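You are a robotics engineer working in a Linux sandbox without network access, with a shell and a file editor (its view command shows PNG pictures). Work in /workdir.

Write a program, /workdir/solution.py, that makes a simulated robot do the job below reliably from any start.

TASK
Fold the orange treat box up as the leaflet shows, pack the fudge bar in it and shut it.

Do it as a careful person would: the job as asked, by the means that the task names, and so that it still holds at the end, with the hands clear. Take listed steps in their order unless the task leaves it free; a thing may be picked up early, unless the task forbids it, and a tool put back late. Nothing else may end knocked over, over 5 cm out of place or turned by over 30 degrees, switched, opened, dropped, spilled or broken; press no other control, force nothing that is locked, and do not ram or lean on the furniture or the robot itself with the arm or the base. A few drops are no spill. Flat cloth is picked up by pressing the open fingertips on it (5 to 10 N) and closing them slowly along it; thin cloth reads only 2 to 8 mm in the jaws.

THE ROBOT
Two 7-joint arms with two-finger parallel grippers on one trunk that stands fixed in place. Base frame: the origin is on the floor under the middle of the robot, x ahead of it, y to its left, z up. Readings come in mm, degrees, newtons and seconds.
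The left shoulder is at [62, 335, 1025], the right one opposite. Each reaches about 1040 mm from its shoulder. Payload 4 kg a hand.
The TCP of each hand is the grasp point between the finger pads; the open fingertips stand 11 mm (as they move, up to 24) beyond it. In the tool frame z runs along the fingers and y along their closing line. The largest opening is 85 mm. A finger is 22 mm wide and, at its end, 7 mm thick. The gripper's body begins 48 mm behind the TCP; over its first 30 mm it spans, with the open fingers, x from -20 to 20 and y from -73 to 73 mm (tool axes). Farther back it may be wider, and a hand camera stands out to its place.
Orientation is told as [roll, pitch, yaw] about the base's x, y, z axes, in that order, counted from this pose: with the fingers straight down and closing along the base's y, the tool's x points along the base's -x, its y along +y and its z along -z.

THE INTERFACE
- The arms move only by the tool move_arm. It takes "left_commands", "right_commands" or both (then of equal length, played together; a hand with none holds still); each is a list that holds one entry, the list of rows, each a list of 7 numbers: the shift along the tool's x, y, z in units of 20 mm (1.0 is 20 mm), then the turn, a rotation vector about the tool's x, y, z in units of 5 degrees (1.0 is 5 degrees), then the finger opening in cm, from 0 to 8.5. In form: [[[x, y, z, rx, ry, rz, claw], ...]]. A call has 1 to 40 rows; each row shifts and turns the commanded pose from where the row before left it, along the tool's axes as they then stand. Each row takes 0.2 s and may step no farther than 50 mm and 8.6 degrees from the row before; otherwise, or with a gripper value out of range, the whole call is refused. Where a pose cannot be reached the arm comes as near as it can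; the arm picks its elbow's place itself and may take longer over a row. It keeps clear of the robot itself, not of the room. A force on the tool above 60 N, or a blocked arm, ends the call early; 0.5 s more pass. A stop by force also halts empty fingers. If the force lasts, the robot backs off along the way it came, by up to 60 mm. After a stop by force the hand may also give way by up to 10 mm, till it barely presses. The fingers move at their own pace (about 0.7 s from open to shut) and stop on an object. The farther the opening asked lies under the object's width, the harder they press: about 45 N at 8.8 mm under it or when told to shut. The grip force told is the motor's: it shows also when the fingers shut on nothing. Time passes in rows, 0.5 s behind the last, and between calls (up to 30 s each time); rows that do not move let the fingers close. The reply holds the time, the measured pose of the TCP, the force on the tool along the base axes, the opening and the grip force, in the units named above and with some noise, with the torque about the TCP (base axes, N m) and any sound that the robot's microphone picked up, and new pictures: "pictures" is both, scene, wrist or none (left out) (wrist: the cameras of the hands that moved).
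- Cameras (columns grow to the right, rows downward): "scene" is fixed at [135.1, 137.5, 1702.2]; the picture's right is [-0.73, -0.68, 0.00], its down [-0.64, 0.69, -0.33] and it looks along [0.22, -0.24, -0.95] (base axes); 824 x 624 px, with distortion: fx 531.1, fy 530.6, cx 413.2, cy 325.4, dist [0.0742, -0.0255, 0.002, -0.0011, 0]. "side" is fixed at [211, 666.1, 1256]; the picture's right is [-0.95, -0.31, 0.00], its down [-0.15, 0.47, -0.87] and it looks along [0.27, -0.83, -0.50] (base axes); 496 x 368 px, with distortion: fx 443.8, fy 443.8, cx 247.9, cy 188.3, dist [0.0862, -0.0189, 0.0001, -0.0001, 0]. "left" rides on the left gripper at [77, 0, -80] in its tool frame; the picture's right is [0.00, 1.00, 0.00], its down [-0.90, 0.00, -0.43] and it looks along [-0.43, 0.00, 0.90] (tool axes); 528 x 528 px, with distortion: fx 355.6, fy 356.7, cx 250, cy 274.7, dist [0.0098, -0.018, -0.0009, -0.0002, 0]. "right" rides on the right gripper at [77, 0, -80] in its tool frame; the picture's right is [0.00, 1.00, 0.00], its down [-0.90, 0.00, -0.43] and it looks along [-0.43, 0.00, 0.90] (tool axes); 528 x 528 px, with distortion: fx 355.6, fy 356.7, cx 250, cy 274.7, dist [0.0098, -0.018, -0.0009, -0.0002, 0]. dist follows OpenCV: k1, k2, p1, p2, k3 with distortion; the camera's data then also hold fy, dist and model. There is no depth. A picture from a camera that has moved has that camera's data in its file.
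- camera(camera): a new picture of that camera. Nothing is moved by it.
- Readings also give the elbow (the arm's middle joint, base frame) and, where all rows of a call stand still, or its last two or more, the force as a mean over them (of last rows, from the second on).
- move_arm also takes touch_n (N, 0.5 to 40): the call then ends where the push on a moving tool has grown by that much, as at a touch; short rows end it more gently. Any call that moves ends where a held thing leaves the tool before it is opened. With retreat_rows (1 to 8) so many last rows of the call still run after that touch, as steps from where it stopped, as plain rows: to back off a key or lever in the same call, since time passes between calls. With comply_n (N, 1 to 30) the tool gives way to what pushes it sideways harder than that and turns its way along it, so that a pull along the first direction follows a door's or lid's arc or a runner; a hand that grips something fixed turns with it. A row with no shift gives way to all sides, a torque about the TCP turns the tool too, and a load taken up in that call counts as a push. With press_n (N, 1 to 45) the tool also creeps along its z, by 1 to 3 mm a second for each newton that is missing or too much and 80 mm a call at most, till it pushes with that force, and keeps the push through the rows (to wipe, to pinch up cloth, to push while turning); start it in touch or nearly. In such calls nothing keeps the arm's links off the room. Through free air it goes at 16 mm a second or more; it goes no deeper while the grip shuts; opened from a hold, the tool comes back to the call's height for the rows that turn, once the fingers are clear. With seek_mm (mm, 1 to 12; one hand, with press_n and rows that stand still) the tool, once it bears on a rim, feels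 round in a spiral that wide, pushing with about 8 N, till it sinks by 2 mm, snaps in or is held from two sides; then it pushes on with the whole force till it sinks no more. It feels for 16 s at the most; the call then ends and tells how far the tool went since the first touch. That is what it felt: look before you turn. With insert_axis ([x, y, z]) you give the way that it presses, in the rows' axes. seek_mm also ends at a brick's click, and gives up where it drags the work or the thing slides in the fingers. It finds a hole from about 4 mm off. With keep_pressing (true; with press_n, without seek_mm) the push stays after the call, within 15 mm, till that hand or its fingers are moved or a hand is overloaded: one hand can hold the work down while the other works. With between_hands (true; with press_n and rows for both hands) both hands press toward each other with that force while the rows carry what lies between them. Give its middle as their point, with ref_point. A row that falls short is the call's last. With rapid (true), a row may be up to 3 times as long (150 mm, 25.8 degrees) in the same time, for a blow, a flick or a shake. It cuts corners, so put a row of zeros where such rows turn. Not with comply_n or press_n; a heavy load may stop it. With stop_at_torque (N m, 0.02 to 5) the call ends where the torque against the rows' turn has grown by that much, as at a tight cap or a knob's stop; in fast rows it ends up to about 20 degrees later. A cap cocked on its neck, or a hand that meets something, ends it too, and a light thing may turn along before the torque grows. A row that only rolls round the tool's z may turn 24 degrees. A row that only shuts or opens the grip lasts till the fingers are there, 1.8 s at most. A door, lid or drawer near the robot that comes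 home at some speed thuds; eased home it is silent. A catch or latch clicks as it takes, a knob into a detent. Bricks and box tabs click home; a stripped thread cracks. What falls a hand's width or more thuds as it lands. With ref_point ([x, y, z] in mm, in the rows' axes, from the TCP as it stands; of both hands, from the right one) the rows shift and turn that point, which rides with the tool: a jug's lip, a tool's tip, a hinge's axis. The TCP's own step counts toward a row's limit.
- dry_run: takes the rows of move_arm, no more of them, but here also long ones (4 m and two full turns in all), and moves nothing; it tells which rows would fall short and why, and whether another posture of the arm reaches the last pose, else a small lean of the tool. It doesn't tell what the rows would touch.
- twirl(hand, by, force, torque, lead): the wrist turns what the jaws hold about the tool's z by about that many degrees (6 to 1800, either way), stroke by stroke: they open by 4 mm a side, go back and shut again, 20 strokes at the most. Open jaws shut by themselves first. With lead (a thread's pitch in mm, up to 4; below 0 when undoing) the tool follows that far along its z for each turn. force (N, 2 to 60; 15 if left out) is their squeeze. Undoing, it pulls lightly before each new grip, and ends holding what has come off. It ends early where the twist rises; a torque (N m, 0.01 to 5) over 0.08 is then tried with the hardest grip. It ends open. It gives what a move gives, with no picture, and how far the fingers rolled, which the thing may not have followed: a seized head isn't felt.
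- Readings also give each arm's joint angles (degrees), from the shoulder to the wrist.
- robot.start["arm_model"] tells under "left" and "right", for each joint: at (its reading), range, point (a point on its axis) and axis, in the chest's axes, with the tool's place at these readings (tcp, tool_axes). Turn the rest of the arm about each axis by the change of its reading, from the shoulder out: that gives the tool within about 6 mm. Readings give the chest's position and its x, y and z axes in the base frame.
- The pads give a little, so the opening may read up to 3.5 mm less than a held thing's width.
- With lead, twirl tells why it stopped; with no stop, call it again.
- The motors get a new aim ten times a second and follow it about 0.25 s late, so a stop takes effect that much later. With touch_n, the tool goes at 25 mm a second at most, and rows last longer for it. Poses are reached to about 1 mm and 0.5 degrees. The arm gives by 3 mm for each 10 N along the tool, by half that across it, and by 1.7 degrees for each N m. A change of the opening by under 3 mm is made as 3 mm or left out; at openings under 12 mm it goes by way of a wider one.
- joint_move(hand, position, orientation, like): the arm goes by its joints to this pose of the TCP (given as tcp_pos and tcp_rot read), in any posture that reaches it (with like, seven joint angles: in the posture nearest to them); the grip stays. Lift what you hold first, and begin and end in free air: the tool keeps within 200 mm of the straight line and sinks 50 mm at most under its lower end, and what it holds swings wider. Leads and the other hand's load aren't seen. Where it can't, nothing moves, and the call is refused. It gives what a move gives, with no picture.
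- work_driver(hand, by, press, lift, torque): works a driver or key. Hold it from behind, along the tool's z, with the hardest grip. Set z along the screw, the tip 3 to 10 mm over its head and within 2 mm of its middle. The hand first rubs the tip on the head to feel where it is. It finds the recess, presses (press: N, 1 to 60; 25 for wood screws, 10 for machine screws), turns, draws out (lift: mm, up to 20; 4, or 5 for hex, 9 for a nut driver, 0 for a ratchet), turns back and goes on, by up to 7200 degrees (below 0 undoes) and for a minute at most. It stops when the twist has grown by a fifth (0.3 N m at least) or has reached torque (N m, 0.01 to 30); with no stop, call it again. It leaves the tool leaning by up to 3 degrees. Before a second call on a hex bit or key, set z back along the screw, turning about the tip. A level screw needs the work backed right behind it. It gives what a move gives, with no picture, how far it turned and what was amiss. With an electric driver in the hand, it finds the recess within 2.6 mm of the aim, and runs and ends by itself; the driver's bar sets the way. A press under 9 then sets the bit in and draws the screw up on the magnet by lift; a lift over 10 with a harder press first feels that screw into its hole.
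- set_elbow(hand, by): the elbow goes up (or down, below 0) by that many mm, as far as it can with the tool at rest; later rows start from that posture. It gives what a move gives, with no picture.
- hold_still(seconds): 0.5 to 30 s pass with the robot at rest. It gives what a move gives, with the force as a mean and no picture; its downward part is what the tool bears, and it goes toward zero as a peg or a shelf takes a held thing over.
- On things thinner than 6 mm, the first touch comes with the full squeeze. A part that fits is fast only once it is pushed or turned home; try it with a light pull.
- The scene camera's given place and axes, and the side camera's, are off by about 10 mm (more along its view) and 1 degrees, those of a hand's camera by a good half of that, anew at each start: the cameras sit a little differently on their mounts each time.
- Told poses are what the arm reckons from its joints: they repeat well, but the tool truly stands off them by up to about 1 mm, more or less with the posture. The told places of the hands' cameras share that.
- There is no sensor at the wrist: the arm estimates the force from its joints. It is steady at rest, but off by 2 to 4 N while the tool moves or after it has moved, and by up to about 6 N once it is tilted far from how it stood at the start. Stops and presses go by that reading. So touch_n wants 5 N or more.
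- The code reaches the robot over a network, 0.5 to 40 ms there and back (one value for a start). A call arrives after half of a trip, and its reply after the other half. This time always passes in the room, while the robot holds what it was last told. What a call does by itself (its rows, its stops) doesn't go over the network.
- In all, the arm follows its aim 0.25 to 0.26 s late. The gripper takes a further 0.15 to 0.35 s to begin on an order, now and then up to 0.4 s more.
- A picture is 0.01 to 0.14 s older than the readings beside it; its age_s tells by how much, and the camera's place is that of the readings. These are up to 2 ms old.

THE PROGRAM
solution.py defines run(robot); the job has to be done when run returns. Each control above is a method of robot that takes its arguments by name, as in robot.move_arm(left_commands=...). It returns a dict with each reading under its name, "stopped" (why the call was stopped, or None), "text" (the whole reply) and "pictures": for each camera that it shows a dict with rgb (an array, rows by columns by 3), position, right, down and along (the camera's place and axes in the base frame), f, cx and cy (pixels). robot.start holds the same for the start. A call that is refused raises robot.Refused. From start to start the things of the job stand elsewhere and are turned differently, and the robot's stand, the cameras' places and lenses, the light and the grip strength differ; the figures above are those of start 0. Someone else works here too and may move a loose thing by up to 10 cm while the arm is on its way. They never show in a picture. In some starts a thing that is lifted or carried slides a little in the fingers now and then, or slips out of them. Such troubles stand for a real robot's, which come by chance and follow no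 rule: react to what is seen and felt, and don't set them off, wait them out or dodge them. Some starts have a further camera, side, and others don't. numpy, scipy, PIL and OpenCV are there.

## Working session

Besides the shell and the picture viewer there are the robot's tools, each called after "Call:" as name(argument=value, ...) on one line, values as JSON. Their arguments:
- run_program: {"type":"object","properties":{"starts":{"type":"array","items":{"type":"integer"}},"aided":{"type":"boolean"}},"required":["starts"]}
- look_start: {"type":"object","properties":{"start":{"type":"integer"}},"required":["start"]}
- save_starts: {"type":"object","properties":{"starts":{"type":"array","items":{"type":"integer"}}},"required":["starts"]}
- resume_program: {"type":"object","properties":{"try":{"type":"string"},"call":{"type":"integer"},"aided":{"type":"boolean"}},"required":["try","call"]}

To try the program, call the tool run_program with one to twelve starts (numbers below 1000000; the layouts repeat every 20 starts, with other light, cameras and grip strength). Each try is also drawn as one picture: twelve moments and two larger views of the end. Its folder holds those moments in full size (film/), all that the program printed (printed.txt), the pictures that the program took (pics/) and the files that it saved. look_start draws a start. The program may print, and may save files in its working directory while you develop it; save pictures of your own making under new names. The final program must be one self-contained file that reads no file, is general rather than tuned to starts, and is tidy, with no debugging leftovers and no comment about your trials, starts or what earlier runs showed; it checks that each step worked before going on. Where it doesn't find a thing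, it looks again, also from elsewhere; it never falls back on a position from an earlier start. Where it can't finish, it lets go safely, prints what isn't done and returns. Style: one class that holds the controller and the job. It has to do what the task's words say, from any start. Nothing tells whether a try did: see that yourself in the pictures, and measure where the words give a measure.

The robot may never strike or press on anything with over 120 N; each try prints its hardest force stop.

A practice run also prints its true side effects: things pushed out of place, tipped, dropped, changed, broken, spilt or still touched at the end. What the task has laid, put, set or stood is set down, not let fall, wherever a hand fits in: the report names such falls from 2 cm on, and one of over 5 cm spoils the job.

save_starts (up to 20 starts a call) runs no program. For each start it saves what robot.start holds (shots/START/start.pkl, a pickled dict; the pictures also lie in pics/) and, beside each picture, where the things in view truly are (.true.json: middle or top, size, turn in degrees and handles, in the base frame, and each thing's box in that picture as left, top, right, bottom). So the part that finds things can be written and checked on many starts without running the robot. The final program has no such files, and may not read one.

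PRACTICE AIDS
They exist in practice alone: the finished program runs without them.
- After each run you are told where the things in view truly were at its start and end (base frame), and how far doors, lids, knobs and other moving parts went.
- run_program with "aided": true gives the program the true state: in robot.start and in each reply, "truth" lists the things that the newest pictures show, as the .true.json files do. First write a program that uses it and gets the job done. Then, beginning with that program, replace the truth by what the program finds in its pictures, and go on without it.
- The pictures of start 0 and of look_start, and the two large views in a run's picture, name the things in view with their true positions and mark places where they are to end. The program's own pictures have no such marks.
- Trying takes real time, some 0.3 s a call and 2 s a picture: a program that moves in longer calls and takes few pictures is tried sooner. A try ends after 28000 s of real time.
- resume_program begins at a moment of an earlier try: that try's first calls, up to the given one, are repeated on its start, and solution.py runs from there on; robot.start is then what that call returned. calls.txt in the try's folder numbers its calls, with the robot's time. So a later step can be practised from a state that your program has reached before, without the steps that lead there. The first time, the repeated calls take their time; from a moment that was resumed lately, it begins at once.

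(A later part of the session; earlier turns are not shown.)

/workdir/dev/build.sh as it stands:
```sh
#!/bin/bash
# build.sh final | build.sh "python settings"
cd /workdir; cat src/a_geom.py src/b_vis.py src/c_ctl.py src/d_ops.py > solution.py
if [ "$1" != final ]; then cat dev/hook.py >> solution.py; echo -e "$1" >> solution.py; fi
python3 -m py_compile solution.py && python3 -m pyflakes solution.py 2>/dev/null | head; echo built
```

```bash
cd /workdir && sed -n 351,680p src/d_ops.py
```

```text
            return self.pose(hand, (side * (88.2 + 49.1 * cos(angle)), 0, 1.4 + 49.1 * sin(angle)),
                             (-side * lean, 0), 0, opening, (0, 0, back))

        self.approach(**{other: [self.floor_holder(-side, 130)], hand: [finger(x + 10, 130)]})
        self.move(**{other: [self.floor_holder(-side, 15)], hand: [finger(x + 10, height + 10)]})
        self.move(**{other: [self.floor_holder(-side, -9)], hand: [finger(x + 10, max(1, height - 28))]}, step=6)
        self.go(hand, finger(x - 5, max(1, height - 28)), finger(165, 10, 50, 10), pull(0, 30, 7), step=10)
        self.go(hand, *[pull(0)] * 6, *map(pull, arc(0, 90, 9)), step=10)
        for opening in (14, 20):
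            self.go(hand, *[pull(90, opening)] * 4)
            if self.reply[hand + '_grasp_force'] < 6:
                break
        self.go(hand, bend(90, 0, opening), *[bend(90, 0)] * 8, step=4)
        if self.force(hand)[2] > 11 or not 1.5 < self.reply[hand + '_width'] < 6:
            raise RuntimeError('the fingers do not hold the wall at its crease')
        self.go(hand, *[bend(a, (90 - a) * 0.36) for a in arc(90, 12, 8)], step=8)
        self.go(hand, bend(20, 12), bend(28, 0), *[bend(28, 0, 30)] * 3, bend(28, 0, 40, 75), step=20)
        self.go(other, self.floor_holder(-side, 15), self.floor_holder(-side, 110))
        self.creased.add(side)

    def is_rolled(self, side):
        """A side wall stays upright only when it is hooked over its ears."""
        return self.state[HAND[side] + ' outer'] > 75

    def is_locked(self, side):
        return side in self.clicked and self.is_rolled(side)

    def wall_presser(self, side, height, opening=0):
        return self.pose(HAND[side], (side * 84.8, -3, height), (0, -6), 0, opening)

    def roll_side(self, side):
        """Rolls a side wall over its ears. Meanwhile the other hand holds the front and back walls
        upright by their far ears, or steadies the far wall."""
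        hand, other = HAND[side], HAND[-side]

        def clamp(angle, rise):
            (y1, z1), (y0, z0) = [(end * (52.5 + up * cos(angle) - out * sin(angle)), 1.4 + up * sin(angle) + out * cos(angle))
                                  for end, out, up in ((1, 35, 40), (-1, 44, 34.1))]
            return self.pose(other, (-side * 87, (y0 + y1) / 2, (z0 + z1) / 2 + rise),
                             (-side * 5, -bearing(y1 - y0, z1 - z0)), -side * 90, min(85, np.hypot(y1 - y0, z1 - z0) - 4))

        def finger(x, height, opening=38, lean=38):
            return self.inner_finger(side, x, height, opening, lean, -3, -6)

        def outer(angle, lean=38):
            return finger(88.2 + 43 * cos(angle) + 1.4 * sin(angle), 1.4 + 43 * sin(angle) - 1.4 * cos(angle), 38, lean)

        if self.is_locked(-side):
            self.approach(**{other: [self.wall_presser(-side, 130)], hand: [finger(200, 130, lean=30)]})
            self.go(other, self.wall_presser(-side, 60))
            self.go(other, self.wall_presser(-side, 45), step=4)
        else:
            start = min(self.state['front'], self.state['back']) - 3
            self.approach(**{other: [clamp(start, 90)], hand: [finger(200, 130, lean=30)]})
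            self.go(other, clamp(start, 8))
            self.go(other, clamp(start, -3), step=4)
            self.go(other, *[clamp(a, -4.5) for a in arc(start, 92, 7) for _ in range(3)])
        self.creased.discard(side)
        self.clicked.discard(side)
        self.go(hand, finger(185, 30))
        self.go(hand, finger(150, 26), finger(130, 28), *map(outer, arc(40, 90, 10)), step=10)
        self.go(hand, outer(90, 0), finger(89.6, 28, lean=0), step=6, turn=5)
        self.go(hand, *[finger(89.6, height, opening, 0)
                        for opening, height in ((30, 26), (24, 24), (19, 22), (14, 22)) for _ in range(3)])

    def lock_side(self, side):
        """Pinches the rolled wall lightly and strokes down it, which draws the inner wall's tabs into
        their slots; then presses on its top."""
        hand, clicks = HAND[side], self.clicks

        def fingers(height, opening=0):
            return self.wall_presser(side, height, opening)

        if self.is_rolled(side):
            pinch = 2
            self.approach(**{hand: [fingers(130, 38)]})
            self.go(hand, fingers(62, 38))
            self.go(hand, fingers(22, 38), step=5, touch_n=12)
            self.go(hand, *[np.r_[self.aim[hand][:6], 14]] * 3)
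        else:
            pinch = 5.5
            self.roll_side(side)
        if self.force(hand)[2] > 14 or self.aim[hand][2] > self.table[hand] + 26:
            raise RuntimeError('a finger has landed on the wall')
        self.go(hand, *[fingers(22, pinch)] * 5)
        if not 8 < self.reply[hand + '_width'] < 13:
            raise RuntimeError('the inner wall has not rolled over')
        self.go(hand, fingers(1, pinch), step=2, touch_n=40)
        self.go(hand, fingers(8, pinch), *[fingers(8, 25)] * 4, fingers(75, 25), *[fingers(70)] * 4)
        if self.reply[hand + '_width'] > 1.5 and self.reply[hand + '_grasp_force'] > 5:
            raise RuntimeError('the wall has sprung open')
        self.go(hand, fingers(58), fingers(39), step=3)
        if self.clicks == clicks:
            self.go(hand, fingers(31), step=2)
        if self.clicks > clicks:
            self.clicked.add(side)
        self.move(**{h: [np.r_[aim[:2], aim[2] + rise, aim[3:]] for rise in (25, 90)]
                     for h, aim in self.aim.items() if aim[2] < self.table[h] + 150})

    # ------------------------------------------------------------------------------ the lid

    def lid_pitch(self):
        """0 with the lid upright, 90 with it shut."""
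        return self.state['back'] + self.state['lid'] - 90

    @staticmethod
    def on_lid(pitch, along, inside=0):
        """The y and z of a point that far along the lid from its hinge, and that far off its inner face."""
        return vec(52.5 - along * sin(pitch) - inside * cos(pitch), 50.5 + along * cos(pitch) - inside * sin(pitch))

    def on_tuck(self, pitch, bend, along, outside=0):
        angle = pitch + bend
        return self.on_lid(pitch, 101.6) + (outside * cos(angle) - along * sin(angle), along * cos(angle) + outside * sin(angle))

    def fold_wings(self):
        """Pinches both wings, turns them in and leads them into the tray; then lays the lid down."""
        start, entered = self.lid_pitch(), 45

        def wing(side, fold, pitch, opening, along=67, out=0, upright=0, depth=30):
            return self.pose(HAND[side], (side * (77 + out), *self.on_lid(pitch, along)), (0, upright - pitch),
                             -side * (90 + fold), opening, (depth, 0, 0))

        def both(*stations):
            return {hand: [wing(side, *station) for station in stations] for side, hand in HAND.items()}

        def leave(side):
            self.go(HAND[side], *[wing(side, 95, entered, 20)] * 4, wing(side, 95, entered, 20, 96, 0, 5, 33), step=15)
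            self.go(HAND[side], wing(side, 90, entered, 20, 96, 70, 12, 33),
                    self.pose(HAND[side], (side * 170, 0, 150), (0, 0), 180, 20))

        def hook(pitch, rise, slack):
            y, height = self.on_lid(pitch, 122, -1.4)
            opening = 23 * sin(pitch) + 3 + slack
            return self.pose(RIGHT, (35, y - opening / 2, height + rise + 3), (15, 0), 90, opening)

        self.approach(**both((0, start, 30, 170, 60)))
        self.move(**both((0, start, 30, 120, 10)))
        self.move(**both((0, start, 30), *[(0, start, 0)] * 6), step=15)
        self.move(**both(*[(fold, start, 0) for fold in arc(0, 95, 7)]))
        self.move(**both(*[(95, pitch, 0) for pitch in arc(start, entered, 5)]))
        leave(1)
        self.go(RIGHT, self.pose(RIGHT, (170, 0, 200), (8, 0), 90, 20), hook(entered, 50, 6), hook(entered, 8, 6))
        self.go(RIGHT, hook(entered, 2, 3), hook(entered, 0, 3), step=4)
        leave(-1)
        self.go(RIGHT, hook(50, 0, 4), *[hook(54, 0, 14)] * 3, *[hook(pitch, 0, 14) for pitch in arc(54, 88, 5)], step=12)
        self.go(RIGHT, hook(65, 10, 14), hook(65, 80, 14), step=12)

    def wings_are_in(self):
        return self.lid_pitch() > 42 and min(self.state['left wing'], self.state['right wing']) > (
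            45 if self.tuck_is_in() else 70)

    def rear_fingers(self, y, height, lean=10):
        return self.pose(LEFT, (0, y, height), (0, lean), 180, 50, (-11, 0, 0))

    def tuck_fingers(self, y, height, lean=0):
        return self.pose(RIGHT, (0, y, height), (0, -lean), 0, 50, (-11, 0, 0))

    def lid_presser(self, pitch, rise=0):
        return self.pose(LEFT, (-20, *self.on_lid(pitch, 65, -1.4) + (0, rise)), (-15, 20), 180, 0, (-11, 0, 0))

    def crease_tuck(self):
        """Lays the lid flat and bends the tuck flap over the front wall's edge."""
        start = self.lid_pitch()
        y, height = self.on_tuck(start, 0, 30)
        self.approach(left=[self.rear_fingers(44, 170)], right=[self.tuck_fingers(-100, 190)])
        self.move([self.rear_fingers(44, 70)], [self.tuck_fingers(y, height + 15)])
        self.move([self.rear_fingers(44, 47)],
                  [self.tuck_fingers(*self.on_tuck(pitch, 0, 30, 1.4)) for pitch in arc(start, 90, 6)], step=8)
        self.go(RIGHT, *[self.tuck_fingers(-54 - 23 * cos(a) - sin(a), 52 - 23 * sin(a) + cos(a))
                         for a in arc(0, 75, 8)], step=6)
        self.go(RIGHT, self.tuck_fingers(-85, 35), self.tuck_fingers(-105, 45), self.tuck_fingers(-125, 90), step=10)
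        self.go(LEFT, self.rear_fingers(44, 70), step=10)

    def shut_lid(self):
        """Pushes the tuck flap's tip back behind the front wall and stands on that wall as a shoehorn,
        while the other hand presses the lid down."""
        start = self.lid_pitch()
        y, height = self.on_tuck(start, self.state['tuck'], 43)

        self.approach(left=[self.rear_fingers(62, 170, 0)], right=[self.tuck_fingers(y - 20, 170)])
        self.move([self.rear_fingers(62, 70, 0)], [self.tuck_fingers(y - 14, height + 20)])
        self.move([self.rear_fingers(58, 42, 6), self.rear_fingers(52, 42, 12)],
                  [self.tuck_fingers(y - 10, height - 10), self.tuck_fingers(y - 3, height - 10)], step=8)
        self.go(RIGHT, *[self.tuck_fingers(y + (-43 - y) * share, max(54, height - 10 + (60 - height) * min(1, share * 1.2)))
                         for share in (0.33, 0.66, 1)], step=5)
        self.go(RIGHT, self.tuck_fingers(-44, 44), step=3)
        self.go(LEFT, self.rear_fingers(60, 45, 12), self.rear_fingers(60, 80, 15), self.rear_fingers(40, 110, 20),
                self.lid_presser(56, 15), step=20)
        if self.go(LEFT, *map(self.lid_presser, arc(56, 73, 4)), step=4, touch_n=17):
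            raise RuntimeError('the tuck flap has landed on the front wall')
        self.go(RIGHT, self.tuck_fingers(-55, 54, 5), self.tuck_fingers(-100, 120, 5), step=15)
        self.press_lid(73)

    def press_lid(self, start):
        self.go(LEFT, *map(self.lid_presser, arc(start, 95, 4)), step=4, touch_n=30)
        self.go(LEFT, self.lid_presser(90, 10), self.lid_presser(90, 60), step=10)

    def press_lid_home(self):
        start = self.lid_pitch()
        self.approach(left=[self.lid_presser(start, 100)])
        self.go(LEFT, self.lid_presser(start, 12))
        self.press_lid(start)

    def tuck_is_in(self):
        return self.lid_pitch() > 70 and self.state['tuck'] > 70

    def is_shut(self):
        return self.lid_pitch() > 86 and self.tuck_is_in() and self.wings_are_in()

    # ------------------------------------------------------------------------------ the job

    def attempt(self, task, action, expected=None):
        """Does a step once and looks at what has come of it."""
        self.task = task
        self.tries[task] += 1
        if self.tries[task] > TRIES:
            raise RuntimeError(f'it has not worked in {TRIES} tries')
        try:
            action()
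        except (RuntimeError, self.robot.Refused) as trouble:
            print(f'While {task}: {trouble}.')
            self.let_go()
        self.look(expected)

    def make_ready(self):
        """Sees to it that the fudge bar is out of the way and the box stands at its place."""
        while self.place is not None:
            if not self.fudge_is_clear():
                self.attempt('setting the fudge bar aside', self.park_fudge)
            elif self.is_at(self.place):
                return
            elif self.state['front'] < 35:
                self.attempt('turning the blank', self.shift_blank)
            else:
                self.attempt('sliding the box', self.drag_tray)

    def until(self, task, is_done, action, expected=None):
        """Repeats a step till it has worked."""
        while not is_done():
            self.make_ready()
            self.attempt(task, action, expected)

    def fold(self, task, action, angles):
        """A step that has worked when some hinges stand at the first of two angles at least; the
        second is the one to be expected."""
        self.until(task, lambda: all(self.state[hinge] >= angle[0] for hinge, angle in angles.items()), action,
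                   {hinge: angle[1] for hinge, angle in angles.items()})

    def prepare_side(self, side):
        name = HAND[side]
        if self.state[name + ' outer'] < 15:
            self.fold(f'curling the {name} wall', lambda: self.curl_side(side), {name + ' inner': (12, 45)})
        self.until(f'creasing the {name} wall', lambda: side in self.creased and self.state[name + ' outer'] > 15,
                   lambda: self.crease_side(side), {name + ' outer': 30, name + ' top': 44, name + ' inner': 19})

    def finish_side(self, side):
        name = HAND[side]
        square = dict.fromkeys(['front', 'back', *(f'{name} {part}' for part in ('outer', 'top', 'inner'))], 90)
        while not self.is_locked(side):
            if not self.is_rolled(side):
                self.prepare_side(side)
            self.make_ready()
            self.attempt(f'locking the {name} wall', lambda: self.lock_side(side), square)
        square.update({name + ' front ear': 90, name + ' back ear': 90})
        self.state.update(square)
        self.loose = [hinge for hinge in self.loose if hinge not in square]

    def close_box(self):
        while not self.is_shut():
            if self.lid_pitch() < 15 and not self.is_at(self.place, 25):
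                self.attempt('sliding the box', self.drag_tray)
            elif not self.wings_are_in():
                self.attempt('folding the wings in', self.fold_wings, {'lid': 64, 'left wing': 88, 'right wing': 88})
            elif self.state['tuck'] < 10:
                self.attempt('creasing the tuck flap', self.crease_tuck, {'lid': 64, 'tuck': 23})
            elif not self.tuck_is_in():
                self.attempt('shutting the lid', self.shut_lid, {'lid': 91, 'tuck': 90})
            else:
                self.attempt('pressing the lid home', self.press_lid_home, {'lid': 91})

    def raise_ends(self):
        self.place = max(345, self.edge + 122), RAISING_Y
        self.fold('creasing the back wall', self.break_back_crease, {'back': (7, 16)})
        self.fold('creasing the front wall', self.break_front_crease, {'front': (7, 15)})
        self.fold('raising the front wall', self.raise_front, {'front': (55, 69)})
        self.fold('raising the back wall', self.raise_back, {'back': (52, 65)})

    def build_sides(self):
        self.place = FOLDING_PLACE
        for side in (1, -1):
            self.fold(f'folding the {HAND[side]} ears in', lambda: self.fold_ears(side),
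                      {f'{HAND[side]} {end} ear': (65, 86) for end in ('front', 'back')})
        for side in (1, -1):
            self.prepare_side(side)
        for side in (1, -1):
            self.finish_side(side)

    def pack(self):
        while not self.is_packed():
            if not self.is_at(self.place):
                self.make_ready()
            self.attempt('packing the fudge bar', self.pack_fudge)

    def work(self):
        self.survey()
        self.until('gauging the cameras', lambda: self.calibrated, self.calibrate)
        self.raise_ends()
        self.build_sides()
        self.pack()
        self.close_box()

    def run(self):
        try:
            self.work()
            print('The box is folded, packed and shut.')
        except (RuntimeError, self.robot.Refused) as trouble:
            self.let_go()
            print(f'Not done: {self.task} and what follows it ({trouble}).')


def run(robot):
    BoxFolder(robot).run()
```

```bash
cd /workdir && dev/build.sh "" && df -h /workdir | tail -1
```

```text
built
/dev/vda        252G  1.6G   80G   2% /
```

Call:
run_program(starts=[9,11,13,14,15,16], aided=true)

```text
start 9: the program ran to its end; ended at 947 s after 382 calls; force stops 0; side effects: none; picture: runs/059_start9/film.png
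truly, at the start (base frame, mm): orange treat box middle [502.0, -31.0, 741.0], turned -20.0 degrees; fudge bar middle [432.0, 211.0, 751.0], turned -139.0 degrees; orange treat box inside top [504.0, -27.0, 743.0], turned -20.0 degrees; orange treat box left lid wing middle [466.0, 146.0, 741.0], turned to 0.0 degrees (shut 90.0, open 0.0); orange treat box right front ear middle [577.0, -139.0, 741.0], turned to -0.0 degrees (shut 90.0, open 0.0); orange treat box front wall middle [476.0, -103.0, 741.0], turned to 0.0 degrees (shut 90.0, open 0.0); orange treat box tuck flap middle [580.0, 179.0, 741.0], turned to -0.0 degrees (shut 90.0, open 0.0); orange treat box lid middle [555.0, 112.0, 741.0], turned to -0.0 degrees (shut 90.0, open 0.0); orange treat box right outer wall middle [608.0, -70.0, 741.0], turned to -0.0 degrees (shut 90.0, open 0.0); orange treat box right wall top middle [635.0, -79.0, 741.0], turned to 0.0 degrees (shut 90.0, open 0.0); orange treat box left back ear middle [427.0, 77.0, 741.0], turned to 0.0 degrees (shut 90.0, open 0.0); orange treat box right inner wall middle [660.0, -89.0, 741.0], turned to 0.0 degrees (shut 90.0, open 0.0); orange treat box back wall middle [529.0, 41.0, 741.0], turned to -0.0 degrees (shut 90.0, open 0.0); orange treat box left front ear middle [375.0, -65.0, 741.0], turned to -0.0 degrees (shut 90.0, open 0.0); orange treat box right lid wing middle [644.0, 81.0, 741.0], turned to 0.0 degrees (shut 90.0, open 0.0); orange treat box right back ear middle [629.0, 3.0, 741.0], turned to 0.0 degrees (shut 90.0, open 0.0)
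truly, at the end (base frame, mm): orange treat box middle [497.0, 6.0, 741.0], turned -91.0 degrees; fudge bar middle [489.0, 5.0, 754.0], turned 89.0 degrees; orange treat box inside top [501.0, 6.0, 743.0], turned -91.0 degrees; orange treat box back wall middle [549.0, 4.0, 766.0], turned to 91.1 degrees (shut 90.0, open 0.0); orange treat box lid middle [498.0, 6.0, 788.0], turned to 91.5 degrees (shut 90.0, open 0.0); orange treat box left wall top middle [499.0, 91.0, 791.0], turned to 89.4 degrees (shut 90.0, open 0.0); orange treat box left back ear middle [529.0, 90.0, 764.0], turned to 89.4 degrees (shut 90.0, open 0.0); orange treat box left lid wing middle [499.0, 83.0, 771.0], turned to 88.6 degrees (shut 90.0, open 0.0); orange treat box left inner wall middle [499.0, 87.0, 767.0], turned to 89.8 degrees (shut 90.0, open 0.0); orange treat box right wall top middle [495.0, -80.0, 791.0], turned to 86.9 degrees (shut 90.0, open 0.0); orange treat box left outer wall middle [499.0, 94.0, 766.0], turned to 89.4 degrees (shut 90.0, open 0.0); orange treat box right back ear middle [524.0, -80.0, 764.0], turned to 89.4 degrees (shut 90.0, open 0.0); orange treat box right lid wing middle [495.0, -72.0, 771.0], turned to 88.6 degrees (shut 90.0, open 0.0); orange treat box right inner wall middle [495.0, -76.0, 767.0], turned to 92.2 degrees (shut 90.0, open 0.0); orange treat box left front ear middle [469.0, 92.0, 765.0], turned to 89.4 degrees (shut 90.0, open 0.0); orange treat box right outer wall middle [495.0, -83.0, 766.0], turned to 89.4 degrees (shut 90.0, open 0.0)
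truly, parts that move: orange treat box left lid wing turns from 90 (shut) to 0 (open) degrees: 0 at the start, -0.2 to 95 on the way, 88.6 at the end; orange treat box right front ear turns from 90 (shut) to 0 (open) degrees: -0 at the start, -4.9 to 172 on the way, 89.4 at the end; orange treat box front wall turns from 90 (shut) to 0 (open) degrees: 0 at the start, 0 to 137.6 on the way, 89.3 at the end; orange treat box tuck flap turns from 90 (shut) to 0 (open) degrees: -0 at the start, -0 to 110.5 on the way, 87.9 at the end; orange treat box lid turns from 90 (shut) to 0 (open) degrees: -0 at the start, -1.3 to 91.5 on the way, 91.5 at the end; orange treat box right outer wall turns from 90 (shut) to 0 (open) degrees: -0 at the start, -0 to 90.6 on the way, 89.4 at the end; orange treat box right wall top turns from 90 (shut) to 0 (open) degrees: 0 at the start, -3.3 to 96.7 on the way, 86.9 at the end; orange treat box left back ear turns from 90 (shut) to 0 (open) degrees: 0 at the start, -1.2 to 164.6 on the way, 89.4 at the end
The box is folded, packed and shut.

start 11: the program ran to its end; ended at 1029 s after 405 calls; force stops 0; side effects: none; picture: runs/059_start11/film.png
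truly, at the start (base frame, mm): orange treat box middle [528.0, -183.0, 741.0], turned 20.0 degrees; fudge bar middle [494.0, 157.0, 751.0], turned -50.0 degrees; orange treat box inside top [527.0, -179.0, 743.0], turned 20.0 degrees; orange treat box tuck flap middle [453.0, 29.0, 741.0], turned to -0.0 degrees (shut 90.0, open 0.0); orange treat box left front ear middle [452.0, -290.0, 741.0], turned to -0.0 degrees (shut 90.0, open 0.0); orange treat box right lid wing middle [566.0, -6.0, 741.0], turned to 0.0 degrees (shut 90.0, open 0.0); orange treat box front wall middle [554.0, -255.0, 741.0], turned to 0.0 degrees (shut 90.0, open 0.0); orange treat box lid middle [477.0, -39.0, 741.0], turned to -0.0 degrees (shut 90.0, open 0.0); orange treat box left outer wall middle [422.0, -221.0, 741.0], turned to -0.0 degrees (shut 90.0, open 0.0); orange treat box left wall top middle [396.0, -230.0, 741.0], turned to 0.0 degrees (shut 90.0, open 0.0); orange treat box left inner wall middle [370.0, -239.0, 741.0], turned to 0.0 degrees (shut 90.0, open 0.0); orange treat box right back ear middle [604.0, -75.0, 741.0], turned to 0.0 degrees (shut 90.0, open 0.0); orange treat box right front ear middle [655.0, -218.0, 741.0], turned to -0.0 degrees (shut 90.0, open 0.0); orange treat box back wall middle [502.0, -110.0, 741.0], turned to -0.0 degrees (shut 90.0, open 0.0); orange treat box left lid wing middle [388.0, -70.0, 741.0], turned to 0.0 degrees (shut 90.0, open 0.0); orange treat box left back ear middle [402.0, -147.0, 741.0], turned to 0.0 degrees (shut 90.0, open 0.0)
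truly, at the end (base frame, mm): orange treat box middle [491.0, -1.0, 741.0], turned -91.0 degrees; fudge bar middle [482.0, -1.0, 754.0], turned -91.0 degrees; orange treat box inside top [495.0, -2.0, 743.0], turned -91.0 degrees; orange treat box back wall middle [543.0, -2.0, 766.0], turned to 91.1 degrees (shut 90.0, open 0.0); orange treat box lid middle [491.0, -1.0, 788.0], turned to 91.5 degrees (shut 90.0, open 0.0); orange treat box left wall top middle [492.0, 84.0, 791.0], turned to 90.1 degrees (shut 90.0, open 0.0); orange treat box left back ear middle [521.0, 83.0, 764.0], turned to 89.4 degrees (shut 90.0, open 0.0); orange treat box left lid wing middle [492.0, 76.0, 771.0], turned to 88.6 degrees (shut 90.0, open 0.0); orange treat box left inner wall middle [492.0, 80.0, 766.0], turned to 89.1 degrees (shut 90.0, open 0.0); orange treat box left outer wall middle [492.0, 87.0, 766.0], turned to 89.4 degrees (shut 90.0, open 0.0); orange treat box right wall top middle [490.0, -87.0, 790.0], turned to 92.6 degrees (shut 90.0, open 0.0); orange treat box right back ear middle [519.0, -87.0, 764.0], turned to 89.5 degrees (shut 90.0, open 0.0); orange treat box right lid wing middle [490.0, -79.0, 771.0], turned to 88.6 degrees (shut 90.0, open 0.0); orange treat box right inner wall middle [490.0, -83.0, 766.0], turned to 86.5 degrees (shut 90.0, open 0.0); orange treat box left front ear middle [461.0, 84.0, 765.0], turned to 89.4 degrees (shut 90.0, open 0.0); orange treat box right outer wall middle [490.0, -90.0, 766.0], turned to 89.4 degrees (shut 90.0, open 0.0)
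truly, parts that move: orange treat box tuck flap turns from 90 (shut) to 0 (open) degrees: -0 at the start, -0 to 110.9 on the way, 87.9 at the end; orange treat box left front ear turns from 90 (shut) to 0 (open) degrees: -0 at the start, -3.8 to 172 on the way, 89.4 at the end; orange treat box right lid wing turns from 90 (shut) to 0 (open) degrees: 0 at the start, -0.1 to 94.4 on the way, 88.6 at the end; orange treat box front wall turns from 90 (shut) to 0 (open) degrees: 0 at the start, 0 to 136.9 on the way, 89.3 at the end; orange treat box lid turns from 90 (shut) to 0 (open) degrees: -0 at the start, -1.4 to 91.5 on the way, 91.5 at the end; orange treat box left outer wall turns from 90 (shut) to 0 (open) degrees: -0 at the start, -0.1 to 90.6 on the way, 89.4 at the end; orange treat box left wall top turns from 90 (shut) to 0 (open) degrees: 0 at the start, -2.2 to 93.8 on the way, 90.1 at the end; orange treat box left inner wall turns from 90 (shut) to 0 (open) degrees: 0 at the start, 0 to 108.6 on the way, 89.1 at the end
While locking the right wall: the wall has sprung open.
The box is folded, packed and shut.

start 13: the program ran to its end; ended at 915 s after 363 calls; force stops 0; side effects: none; picture: runs/059_start13/film.png
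truly, at the start (base frame, mm): orange treat box middle [379.0, -68.0, 741.0], turned -106.0 degrees; fudge bar middle [404.0, 180.0, 751.0], turned 131.0 degrees; orange treat box inside top [383.0, -69.0, 743.0], turned -106.0 degrees; orange treat box right lid wing middle [502.0, -201.0, 741.0], turned to 0.0 degrees (shut 90.0, open 0.0); orange treat box lid middle [526.0, -110.0, 741.0], turned to -0.0 degrees (shut 90.0, open 0.0); orange treat box right back ear middle [423.0, -192.0, 741.0], turned to 0.0 degrees (shut 90.0, open 0.0); orange treat box tuck flap middle [595.0, -129.0, 741.0], turned to -0.0 degrees (shut 90.0, open 0.0); orange treat box back wall middle [454.0, -89.0, 741.0], turned to -0.0 degrees (shut 90.0, open 0.0); orange treat box right outer wall middle [349.0, -177.0, 741.0], turned to -0.0 degrees (shut 90.0, open 0.0); orange treat box left lid wing middle [553.0, -19.0, 741.0], turned to 0.0 degrees (shut 90.0, open 0.0); orange treat box right wall top middle [341.0, -203.0, 741.0], turned to 0.0 degrees (shut 90.0, open 0.0); orange treat box right inner wall middle [334.0, -230.0, 741.0], turned to 0.0 degrees (shut 90.0, open 0.0); orange treat box left back ear middle [482.0, 15.0, 741.0], turned to 0.0 degrees (shut 90.0, open 0.0); box leaflet middle [805.0, -103.0, 873.0], turned -94.0 degrees; orange treat box left inner wall middle [425.0, 94.0, 741.0], turned to 0.0 degrees (shut 90.0, open 0.0); orange treat box right front ear middle [277.0, -151.0, 741.0], turned to -0.0 degrees (shut 90.0, open 0.0)
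truly, at the end (base frame, mm): orange treat box middle [496.0, 3.0, 741.0], turned -90.0 degrees; fudge bar middle [489.0, 3.0, 754.0], turned 91.0 degrees; orange treat box inside top [500.0, 3.0, 743.0], turned -90.0 degrees; orange treat box back wall middle [548.0, 3.0, 766.0], turned to 91.1 degrees (shut 90.0, open 0.0); orange treat box lid middle [497.0, 3.0, 788.0], turned to 91.5 degrees (shut 90.0, open 0.0); orange treat box left wall top middle [496.0, 88.0, 791.0], turned to 89.2 degrees (shut 90.0, open 0.0); orange treat box left back ear middle [525.0, 88.0, 764.0], turned to 89.4 degrees (shut 90.0, open 0.0); orange treat box left lid wing middle [496.0, 81.0, 771.0], turned to 88.6 degrees (shut 90.0, open 0.0); orange treat box left inner wall middle [496.0, 85.0, 767.0], turned to 90.0 degrees (shut 90.0, open 0.0); orange treat box left outer wall middle [496.0, 92.0, 766.0], turned to 89.4 degrees (shut 90.0, open 0.0); orange treat box right wall top middle [497.0, -82.0, 791.0], turned to 89.9 degrees (shut 90.0, open 0.0); orange treat box right back ear middle [526.0, -82.0, 764.0], turned to 89.4 degrees (shut 90.0, open 0.0); orange treat box right lid wing middle [497.0, -74.0, 771.0], turned to 88.6 degrees (shut 90.0, open 0.0); orange treat box right inner wall middle [497.0, -78.0, 767.0], turned to 89.2 degrees (shut 90.0, open 0.0); orange treat box left front ear middle [466.0, 88.0, 765.0], turned to 89.4 degrees (shut 90.0, open 0.0); orange treat box right outer wall middle [497.0, -85.0, 766.0], turned to 89.4 degrees (shut 90.0, open 0.0)
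truly, parts that move: orange treat box right lid wing turns from 90 (shut) to 0 (open) degrees: 0 at the start, -0.5 to 94.5 on the way, 88.6 at the end; orange treat box lid turns from 90 (shut) to 0 (open) degrees: -0 at the start, -1.3 to 91.5 on the way, 91.5 at the end; orange treat box right back ear turns from 90 (shut) to 0 (open) degrees: 0 at the start, -1.1 to 163.2 on the way, 89.4 at the end; orange treat box tuck flap turns from 90 (shut) to 0 (open) degrees: -0 at the start, -0 to 108 on the way, 87.9 at the end; orange treat box back wall turns from 90 (shut) to 0 (open) degrees: -0 at the start, -0 to 135.4 on the way, 91.1 at the end; orange treat box right outer wall turns from 90 (shut) to 0 (open) degrees: -0 at the start, -0 to 90.5 on the way, 89.4 at the end; orange treat box left lid wing turns from 90 (shut) to 0 (open) degrees: 0 at the start, -0.1 to 95.2 on the way, 88.6 at the end; orange treat box right wall top turns from 90 (shut) to 0 (open) degrees: 0 at the start, -3.4 to 91.2 on the way, 89.9 at the end
The box is folded, packed and shut.

start 14: the program ran to its end; ended at 947 s after 376 calls; force stops 0; side effects: none; picture: runs/059_start14/film.png
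truly, at the start (base frame, mm): orange treat box middle [528.0, -181.0, 741.0], turned -138.0 degrees; fudge bar middle [509.0, 34.0, 751.0], turned 74.0 degrees; orange treat box inside top [530.0, -184.0, 743.0], turned -138.0 degrees; orange treat box right lid wing middle [559.0, -359.0, 741.0], turned to 0.0 degrees (shut 90.0, open 0.0); orange treat box right back ear middle [498.0, -309.0, 741.0], turned to 0.0 degrees (shut 90.0, open 0.0); orange treat box right wall top middle [422.0, -275.0, 741.0], turned to 0.0 degrees (shut 90.0, open 0.0); orange treat box right outer wall middle [443.0, -256.0, 741.0], turned to -0.0 degrees (shut 90.0, open 0.0); orange treat box right inner wall middle [402.0, -293.0, 741.0], turned to 0.0 degrees (shut 90.0, open 0.0); orange treat box lid middle [629.0, -295.0, 741.0], turned to -0.0 degrees (shut 90.0, open 0.0); orange treat box back wall middle [579.0, -239.0, 741.0], turned to -0.0 degrees (shut 90.0, open 0.0); orange treat box tuck flap middle [676.0, -349.0, 741.0], turned to -0.0 degrees (shut 90.0, open 0.0); orange treat box right front ear middle [397.0, -196.0, 741.0], turned to -0.0 degrees (shut 90.0, open 0.0); orange treat box left lid wing middle [700.0, -233.0, 741.0], turned to 0.0 degrees (shut 90.0, open 0.0); orange treat box front wall middle [477.0, -124.0, 741.0], turned to 0.0 degrees (shut 90.0, open 0.0); orange treat box left back ear middle [658.0, -166.0, 741.0], turned to 0.0 degrees (shut 90.0, open 0.0); orange treat box left front ear middle [558.0, -53.0, 741.0], turned to -0.0 degrees (shut 90.0, open 0.0)
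truly, at the end (base frame, mm): orange treat box middle [493.0, 2.0, 741.0], turned -89.0 degrees; fudge bar middle [484.0, 1.0, 754.0], turned 91.0 degrees; orange treat box inside top [497.0, 2.0, 743.0], turned -89.0 degrees; orange treat box back wall middle [545.0, 3.0, 766.0], turned to 91.1 degrees (shut 90.0, open 0.0); orange treat box lid middle [493.0, 2.0, 788.0], turned to 91.5 degrees (shut 90.0, open 0.0); orange treat box left wall top middle [491.0, 87.0, 790.0], turned to 91.7 degrees (shut 90.0, open 0.0); orange treat box left back ear middle [521.0, 87.0, 764.0], turned to 89.4 degrees (shut 90.0, open 0.0); orange treat box left lid wing middle [492.0, 79.0, 771.0], turned to 88.6 degrees (shut 90.0, open 0.0); orange treat box left inner wall middle [491.0, 83.0, 766.0], turned to 87.4 degrees (shut 90.0, open 0.0); orange treat box left outer wall middle [491.0, 90.0, 766.0], turned to 89.4 degrees (shut 90.0, open 0.0); orange treat box right wall top middle [494.0, -83.0, 791.0], turned to 86.4 degrees (shut 90.0, open 0.0); orange treat box right back ear middle [524.0, -83.0, 764.0], turned to 89.4 degrees (shut 90.0, open 0.0); orange treat box right lid wing middle [494.0, -76.0, 771.0], turned to 88.6 degrees (shut 90.0, open 0.0); orange treat box right inner wall middle [494.0, -80.0, 767.0], turned to 92.7 degrees (shut 90.0, open 0.0); orange treat box left front ear middle [461.0, 86.0, 765.0], turned to 89.4 degrees (shut 90.0, open 0.0); orange treat box right outer wall middle [494.0, -87.0, 766.0], turned to 89.4 degrees (shut 90.0, open 0.0)
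truly, parts that move: orange treat box right lid wing turns from 90 (shut) to 0 (open) degrees: 0 at the start, -0.1 to 94.5 on the way, 88.6 at the end; orange treat box right back ear turns from 90 (shut) to 0 (open) degrees: 0 at the start, -1 to 164.2 on the way, 89.4 at the end; orange treat box right wall top turns from 90 (shut) to 0 (open) degrees: 0 at the start, -3.3 to 94.7 on the way, 86.4 at the end; orange treat box right outer wall turns from 90 (shut) to 0 (open) degrees: -0 at the start, -0 to 91.8 on the way, 89.4 at the end; orange treat box right inner wall turns from 90 (shut) to 0 (open) degrees: 0 at the start, 0 to 104.7 on the way, 92.7 at the end; orange treat box lid turns from 90 (shut) to 0 (open) degrees: -0 at the start, -0.8 to 91.5 on the way, 91.5 at the end; orange treat box back wall turns from 90 (shut) to 0 (open) degrees: -0 at the start, -0 to 135.3 on the way, 91.1 at the end; orange treat box tuck flap turns from 90 (shut) to 0 (open) degrees: -0 at the start, -0 to 110.4 on the way, 87.9 at the end
The box is folded, packed and shut.

start 15: the program ran to its end; ended at 915 s after 370 calls; force stops 0; side effects: none; picture: runs/059_start15/film.png
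truly, at the start (base frame, mm): orange treat box middle [505.0, -191.0, 741.0], turned -60.0 degrees; fudge bar middle [626.0, 51.0, 751.0], turned 37.0 degrees; orange treat box inside top [508.0, -189.0, 743.0], turned -60.0 degrees; orange treat box right front ear middle [493.0, -322.0, 741.0], turned to -0.0 degrees (shut 90.0, open 0.0); orange treat box right inner wall middle [589.0, -337.0, 741.0], turned to 0.0 degrees (shut 90.0, open 0.0); orange treat box right wall top middle [575.0, -313.0, 741.0], turned to 0.0 degrees (shut 90.0, open 0.0); orange treat box right outer wall middle [561.0, -289.0, 741.0], turned to -0.0 degrees (shut 90.0, open 0.0); orange treat box left lid wing middle [591.0, -33.0, 741.0], turned to 0.0 degrees (shut 90.0, open 0.0); orange treat box left back ear middle [517.0, -60.0, 741.0], turned to 0.0 degrees (shut 90.0, open 0.0); orange treat box front wall middle [438.0, -230.0, 741.0], turned to 0.0 degrees (shut 90.0, open 0.0); orange treat box left inner wall middle [421.0, -46.0, 741.0], turned to 0.0 degrees (shut 90.0, open 0.0); orange treat box right back ear middle [624.0, -247.0, 741.0], turned to 0.0 degrees (shut 90.0, open 0.0); orange treat box left wall top middle [435.0, -69.0, 741.0], turned to 0.0 degrees (shut 90.0, open 0.0); orange treat box left outer wall middle [449.0, -93.0, 741.0], turned to -0.0 degrees (shut 90.0, open 0.0); orange treat box lid middle [637.0, -115.0, 741.0], turned to -0.0 degrees (shut 90.0, open 0.0); orange treat box tuck flap middle [699.0, -80.0, 741.0], turned to -0.0 degrees (shut 90.0, open 0.0)
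truly, at the end (base frame, mm): orange treat box middle [494.0, 2.0, 741.0], turned -91.0 degrees; fudge bar middle [487.0, 3.0, 754.0], turned -91.0 degrees; orange treat box inside top [498.0, 2.0, 743.0], turned -91.0 degrees; orange treat box back wall middle [546.0, 2.0, 766.0], turned to 91.1 degrees (shut 90.0, open 0.0); orange treat box lid middle [495.0, 2.0, 788.0], turned to 91.5 degrees (shut 90.0, open 0.0); orange treat box left wall top middle [495.0, 88.0, 791.0], turned to 87.7 degrees (shut 90.0, open 0.0); orange treat box left back ear middle [525.0, 87.0, 764.0], turned to 89.4 degrees (shut 90.0, open 0.0); orange treat box left lid wing middle [495.0, 80.0, 771.0], turned to 88.6 degrees (shut 90.0, open 0.0); orange treat box left inner wall middle [495.0, 84.0, 767.0], turned to 91.5 degrees (shut 90.0, open 0.0); orange treat box right wall top middle [493.0, -83.0, 791.0], turned to 86.8 degrees (shut 90.0, open 0.0); orange treat box left outer wall middle [495.0, 91.0, 766.0], turned to 89.4 degrees (shut 90.0, open 0.0); orange treat box right back ear middle [523.0, -83.0, 764.0], turned to 89.4 degrees (shut 90.0, open 0.0); orange treat box right lid wing middle [494.0, -75.0, 771.0], turned to 88.6 degrees (shut 90.0, open 0.0); orange treat box right inner wall middle [493.0, -79.0, 767.0], turned to 92.3 degrees (shut 90.0, open 0.0); orange treat box left front ear middle [465.0, 88.0, 765.0], turned to 89.4 degrees (shut 90.0, open 0.0); orange treat box right outer wall middle [493.0, -86.0, 766.0], turned to 89.4 degrees (shut 90.0, open 0.0)
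truly, parts that move: orange treat box right front ear turns from 90 (shut) to 0 (open) degrees: -0 at the start, -3.9 to 172 on the way, 89.4 at the end; orange treat box right inner wall turns from 90 (shut) to 0 (open) degrees: 0 at the start, 0 to 105.4 on the way, 92.3 at the end; orange treat box right wall top turns from 90 (shut) to 0 (open) degrees: 0 at the start, -2.9 to 94.7 on the way, 86.8 at the end; orange treat box right outer wall turns from 90 (shut) to 0 (open) degrees: -0 at the start, -0 to 90.6 on the way, 89.4 at the end; orange treat box left lid wing turns from 90 (shut) to 0 (open) degrees: 0 at the start, -0.5 to 94.8 on the way, 88.6 at the end; orange treat box left back ear turns from 90 (shut) to 0 (open) degrees: 0 at the start, -1.4 to 165.1 on the way, 89.4 at the end; orange treat box front wall turns from 90 (shut) to 0 (open) degrees: 0 at the start, 0 to 137 on the way, 89.3 at the end; orange treat box left inner wall turns from 90 (shut) to 0 (open) degrees: 0 at the start, 0 to 105.2 on the way, 91.5 at the end
The box is folded, packed and shut.

start 16: the program ran to its end; ended at 897 s after 365 calls; force stops 0; side effects: none; picture: runs/059_start16/film.png
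truly, at the start (base frame, mm): orange treat box middle [420.0, -231.0, 741.0], turned -105.0 degrees; fudge bar middle [494.0, 78.0, 751.0], turned 147.0 degrees; orange treat box inside top [424.0, -232.0, 743.0], turned -105.0 degrees; orange treat box left inner wall middle [463.0, -68.0, 741.0], turned to 0.0 degrees (shut 90.0, open 0.0); orange treat box right back ear middle [466.0, -354.0, 741.0], turned to 0.0 degrees (shut 90.0, open 0.0); orange treat box right lid wing middle [545.0, -362.0, 741.0], turned to 0.0 degrees (shut 90.0, open 0.0); orange treat box left wall top middle [456.0, -95.0, 741.0], turned to 0.0 degrees (shut 90.0, open 0.0); orange treat box left outer wall middle [449.0, -122.0, 741.0], turned to -0.0 degrees (shut 90.0, open 0.0); orange treat box right inner wall middle [377.0, -394.0, 741.0], turned to 0.0 degrees (shut 90.0, open 0.0); orange treat box right wall top middle [384.0, -367.0, 741.0], turned to 0.0 degrees (shut 90.0, open 0.0); orange treat box right outer wall middle [391.0, -340.0, 741.0], turned to -0.0 degrees (shut 90.0, open 0.0); orange treat box left front ear middle [374.0, -108.0, 741.0], turned to -0.0 degrees (shut 90.0, open 0.0); orange treat box left back ear middle [521.0, -146.0, 741.0], turned to 0.0 degrees (shut 90.0, open 0.0); orange treat box lid middle [567.0, -270.0, 741.0], turned to -0.0 degrees (shut 90.0, open 0.0); orange treat box back wall middle [495.0, -251.0, 741.0], turned to -0.0 degrees (shut 90.0, open 0.0); orange treat box tuck flap middle [637.0, -288.0, 741.0], turned to -0.0 degrees (shut 90.0, open 0.0)
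truly, at the end (base frame, mm): orange treat box middle [496.0, 3.0, 741.0], turned -90.0 degrees; fudge bar middle [487.0, 3.0, 754.0], turned 91.0 degrees; orange treat box inside top [500.0, 3.0, 743.0], turned -90.0 degrees; orange treat box back wall middle [548.0, 4.0, 766.0], turned to 91.1 degrees (shut 90.0, open 0.0); orange treat box lid middle [496.0, 3.0, 788.0], turned to 91.5 degrees (shut 90.0, open 0.0); orange treat box left wall top middle [495.0, 88.0, 791.0], turned to 88.6 degrees (shut 90.0, open 0.0); orange treat box left back ear middle [524.0, 89.0, 764.0], turned to 89.4 degrees (shut 90.0, open 0.0); orange treat box left lid wing middle [495.0, 81.0, 771.0], turned to 88.6 degrees (shut 90.0, open 0.0); orange treat box left inner wall middle [495.0, 85.0, 767.0], turned to 90.6 degrees (shut 90.0, open 0.0); orange treat box left outer wall middle [495.0, 92.0, 766.0], turned to 89.4 degrees (shut 90.0, open 0.0); orange treat box right wall top middle [496.0, -82.0, 791.0], turned to 88.4 degrees (shut 90.0, open 0.0); orange treat box right back ear middle [526.0, -82.0, 764.0], turned to 89.4 degrees (shut 90.0, open 0.0); orange treat box right lid wing middle [497.0, -74.0, 771.0], turned to 88.6 degrees (shut 90.0, open 0.0); orange treat box right inner wall middle [496.0, -78.0, 767.0], turned to 90.8 degrees (shut 90.0, open 0.0); orange treat box left front ear middle [465.0, 88.0, 765.0], turned to 89.4 degrees (shut 90.0, open 0.0); orange treat box right outer wall middle [496.0, -85.0, 766.0], turned to 89.4 degrees (shut 90.0, open 0.0)
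truly, parts that move: orange treat box left inner wall turns from 90 (shut) to 0 (open) degrees: 0 at the start, 0 to 109.2 on the way, 90.6 at the end; orange treat box right back ear turns from 90 (shut) to 0 (open) degrees: 0 at the start, -0.9 to 164.9 on the way, 89.4 at the end; orange treat box right lid wing turns from 90 (shut) to 0 (open) degrees: 0 at the start, 0 to 94.4 on the way, 88.6 at the end; orange treat box left wall top turns from 90 (shut) to 0 (open) degrees: 0 at the start, -2.2 to 91.9 on the way, 88.6 at the end; orange treat box left outer wall turns from 90 (shut) to 0 (open) degrees: -0 at the start, -0.1 to 90.5 on the way, 89.4 at the end; orange treat box right inner wall turns from 90 (shut) to 0 (open) degrees: 0 at the start, 0 to 109.4 on the way, 90.8 at the end; orange treat box right wall top turns from 90 (shut) to 0 (open) degrees: 0 at the start, -3.3 to 89.3 on the way, 88.4 at the end; orange treat box right outer wall turns from 90 (shut) to 0 (open) degrees: -0 at the start, -0.1 to 91 on the way, 89.4 at the end
The box is folded, packed and shut.
```

```bash
cd /workdir; cp -r src dev/src_059; for s in 9 11 13 14 15 16; do dev/L 'fudge true|follow|PRINT|HOVER|NOT FOUND|REFUSED|carry|pick_fudge:2[0-9]' 059_start$s 130; done
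```

```text
/workdir/runs/059_start9
 fudge true [432.0, 211.0, 751.0] -139.0 t 0 err [ 2. 1. -0.2 0. ] 4
. 0 follow [ 1.3 1. -0.5 0. ]
. 0 follow [ 2. 1. -0.5 0. ]
. 0 follow [ 2. 0.3 -0.5 0. ]
. 0 follow [ 1.3 0. -0.5 0. ]
. 45 pick_fudge:22 L w46/6 | 
. 46 pick_fudge:25 L w46/5 | 
 fudge true [379.0, 248.0, 751.0] -180.0 t 0 err [ 0. 4. -0.5 0. ] 2
. 0 follow [ 0. 0. -0.5 0. ]
. 0 follow [-1. 0. -0.5 0. ]
. 0 follow [ 0. -0.7 -0.5 0.7]
. 0 follow [-0.7 -0.7 -0.5 0.7]
. 314 pick_fudge:22 L w47/3 | 
. 315 pick_fudge:22 L w47/2 | 
. 316 pick_fudge:22 L w47/3 | 
. 317 pick_fudge:25 L w47/3 | 
 fudge true [485.0, 4.0, 754.0] 89.0 t 0 err [ 0.7 3.3 11.5 0.7] 2
PRINT The box is folded, packed and shut.
/workdir/runs/059_start11
 fudge true [494.0, 157.0, 751.0] -50.0 t 0 err [ 0.7 3. 3.2 -1. ] 4
. 0 follow [ 0. -0.3 -0.3 0.3]
. 0 follow [-0.7 -0.3 -0.3 0. ]
. 0 follow [-0.3 -1. -0.3 0.3]
. 0 follow [-0.7 -1. -0.3 0. ]
. 46 pick_fudge:22 L w47/2 R | 
. 46 pick_fudge:22 L w47/2 | 
. 47 pick_fudge:22 L w47/4 | 
. 48 pick_fudge:25 L w47/2 | 
 fudge true [380.0, 216.0, 751.0] -90.0 t 0 err [ 2. 0. -0.3 0. ] 2
PRINT While locking the right wall: the wall has sprung open.
. 0 follow [ 0. 0.7 -0.3 0. ]
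. 0 follow [ 0. 1.7 -0.3 0. ]
. 0 follow [ 0. 0.7 -0.3 0. ]
. 0 follow [ 0. 0. -0.3 0. ]
. 335 pick_fudge:22 L w47/2 | 
. 336 pick_fudge:22 L w47/2 | 
. 337 pick_fudge:22 L w47/3 | 
. 338 pick_fudge:22 L w47/3 | 
. 339 pick_fudge:25 L w47/3 | 
 fudge true [479.0, -1.0, 754.0] -90.0 t 0 err [ 0. 1.3 -3.3 0. ] 2
PRINT The box is folded, packed and shut.
/workdir/runs/059_start13
 fudge true [404.0, 180.0, 751.0] 131.0 t 0 err [ 2. 4. -1.7 0.7] 4
. 0 follow [-0.3 0. -0.4 0. ]
. 0 follow [-1.3 0. -0.4 0. ]
. 0 follow [-1. -0.7 -0.4 0. ]
. 0 follow [-0.3 0. -0.4 0. ]
. 45 pick_fudge:22 L w47/2 | 
. 46 pick_fudge:22 L w47/3 | 
. 47 pick_fudge:22 L w47/3 | 
. 48 pick_fudge:22 L w47/3 | 
. 49 pick_fudge:25 L w46/3 | 
 fudge true [381.0, 216.0, 751.0] 90.0 t 0 err [-2. 2.7 -0.4 1. ] 2
. 0 follow [-1. 0. -0.4 0. ]
. 0 follow [-1. 0. -0.4 0. ]
. 0 follow [-1.3 -0.3 -0.4 0. ]
. 0 follow [-1.7 0. -0.4 0.7]
. 296 pick_fudge:20 L F[4 2 0] | 
. 297 pick_fudge:22 L w46/5 | 
. 298 pick_fudge:25 L w46/5 | 
 fudge true [486.0, 2.0, 754.0] 90.0 t 0 err [ 0. 1. -3.4 0. ] 2
PRINT The box is folded, packed and shut.
/workdir/runs/059_start14
 fudge true [509.0, 34.0, 751.0] 74.0 t 0 err [ 0. -4.7 1.4 0. ] 4
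. 0 follow [ 0. 2. -0.4 0. ]
. 0 follow [ 0. 1. -0.4 0. ]
. 0 follow [ 0.3 1. -0.4 -0.3]
. 0 follow [ 0. 1. -0.4 0. ]
. 45 pick_fudge:22 L w47/2 | 
. 46 pick_fudge:22 L w47/3 | 
. 47 pick_fudge:25 L w47/3 | 
 fudge true [380.0, 216.0, 751.0] 90.0 t 0 err [-1.3 4. -0.4 1.7] 2
. 0 follow [ 0.7 2. -0.4 -0.7]
. 0 follow [ 0.7 1. -0.4 -0.7]
. 0 follow [ 0.3 1. -0.4 0. ]
. 0 follow [ 0. 1. -0.4 0. ]
. 310 pick_fudge:22 L w46/6 | 
. 311 pick_fudge:25 L w46/6 | 
 fudge true [483.0, -1.0, 754.0] 91.0 t 0 err [ 0. 3. -3.4 -0.7] 2
PRINT The box is folded, packed and shut.
/workdir/runs/059_start15
 fudge true [626.0, 51.0, 751.0] 37.0 t 0 err [ 0. -5. -1.7 0. ] 4
. 0 follow [ 1. -1. -0.4 -0.7]
. 0 follow [ 1. -1. -0.4 -0.7]
. 0 follow [ 0.3 -1.3 -0.4 -0.3]
. 0 follow [ 1.3 -1. -0.4 0. ]
. 45 pick_fudge:22 L w46/6 | 
. 46 pick_fudge:25 L w46/6 | 
 fudge true [380.0, 216.0, 751.0] -90.0 t 0 err [ 0. 4.3 -0.4 1. ] 2
. 0 follow [-1. 1.7 -0.4 0.3]
. 0 follow [-0.7 1. -0.4 0.7]
. 0 follow [-0.7 1. -0.4 0. ]
. 0 follow [-0.7 1. -0.4 0.7]
. 295 pick_fudge:22 L w47/3 | 
. 299 pick_fudge:22 L w46/1 | 
. 302 pick_fudge:22 L w45/2 | 
. 303 pick_fudge:22 L w45/2 | 
. 304 pick_fudge:22 L w45/3 | 
. 305 pick_fudge:25 L F[1 -2 -4] w45/2 | 
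 fudge true [486.0, 1.0, 754.0] -90.0 t 0 err [ 0. 0.7 -3.4 0.7] 2
PRINT The box is folded, packed and shut.
/workdir/runs/059_start16
 fudge true [494.0, 78.0, 751.0] 147.0 t 0 err [-2. -5. -4.7 -0.3] 4
. 0 follow [-0.7 0. -0.3 -0.3]
. 0 follow [-0.7 0. -0.3 -0.3]
. 0 follow [-1. 0. -0.3 -0.7]
. 0 follow [-1. 0. -0.3 0. ]
. 46 pick_fudge:22 L w47/2 R | 
. 46 pick_fudge:22 L w47/2 | 
. 47 pick_fudge:22 L w47/3 | 
. 48 pick_fudge:22 L w47/3 | 
. 49 pick_fudge:22 L w47/3 | 
. 50 pick_fudge:25 L w47/3 | 
 fudge true [380.0, 215.0, 751.0] 90.0 t 0 err [ 1. -2. -0.3 0. ] 2
. 0 follow [ 0. 1.3 -0.3 0. ]
. 0 follow [ 0. 1. -0.3 0. ]
. 0 follow [ 0. 1. -0.3 0. ]
. 0 follow [ 0. 1. -0.3 0. ]
. 297 pick_fudge:22 L w47/2 | 
. 298 pick_fudge:22 L w47/3 | 
. 299 pick_fudge:22 L w47/3 | 
. 300 pick_fudge:25 L w47/3 | 
 fudge true [485.0, 2.0, 754.0] 90.0 t 0 err [ 0. 1. -3.3 0. ] 2
PRINT The box is folded, packed and shut.
```

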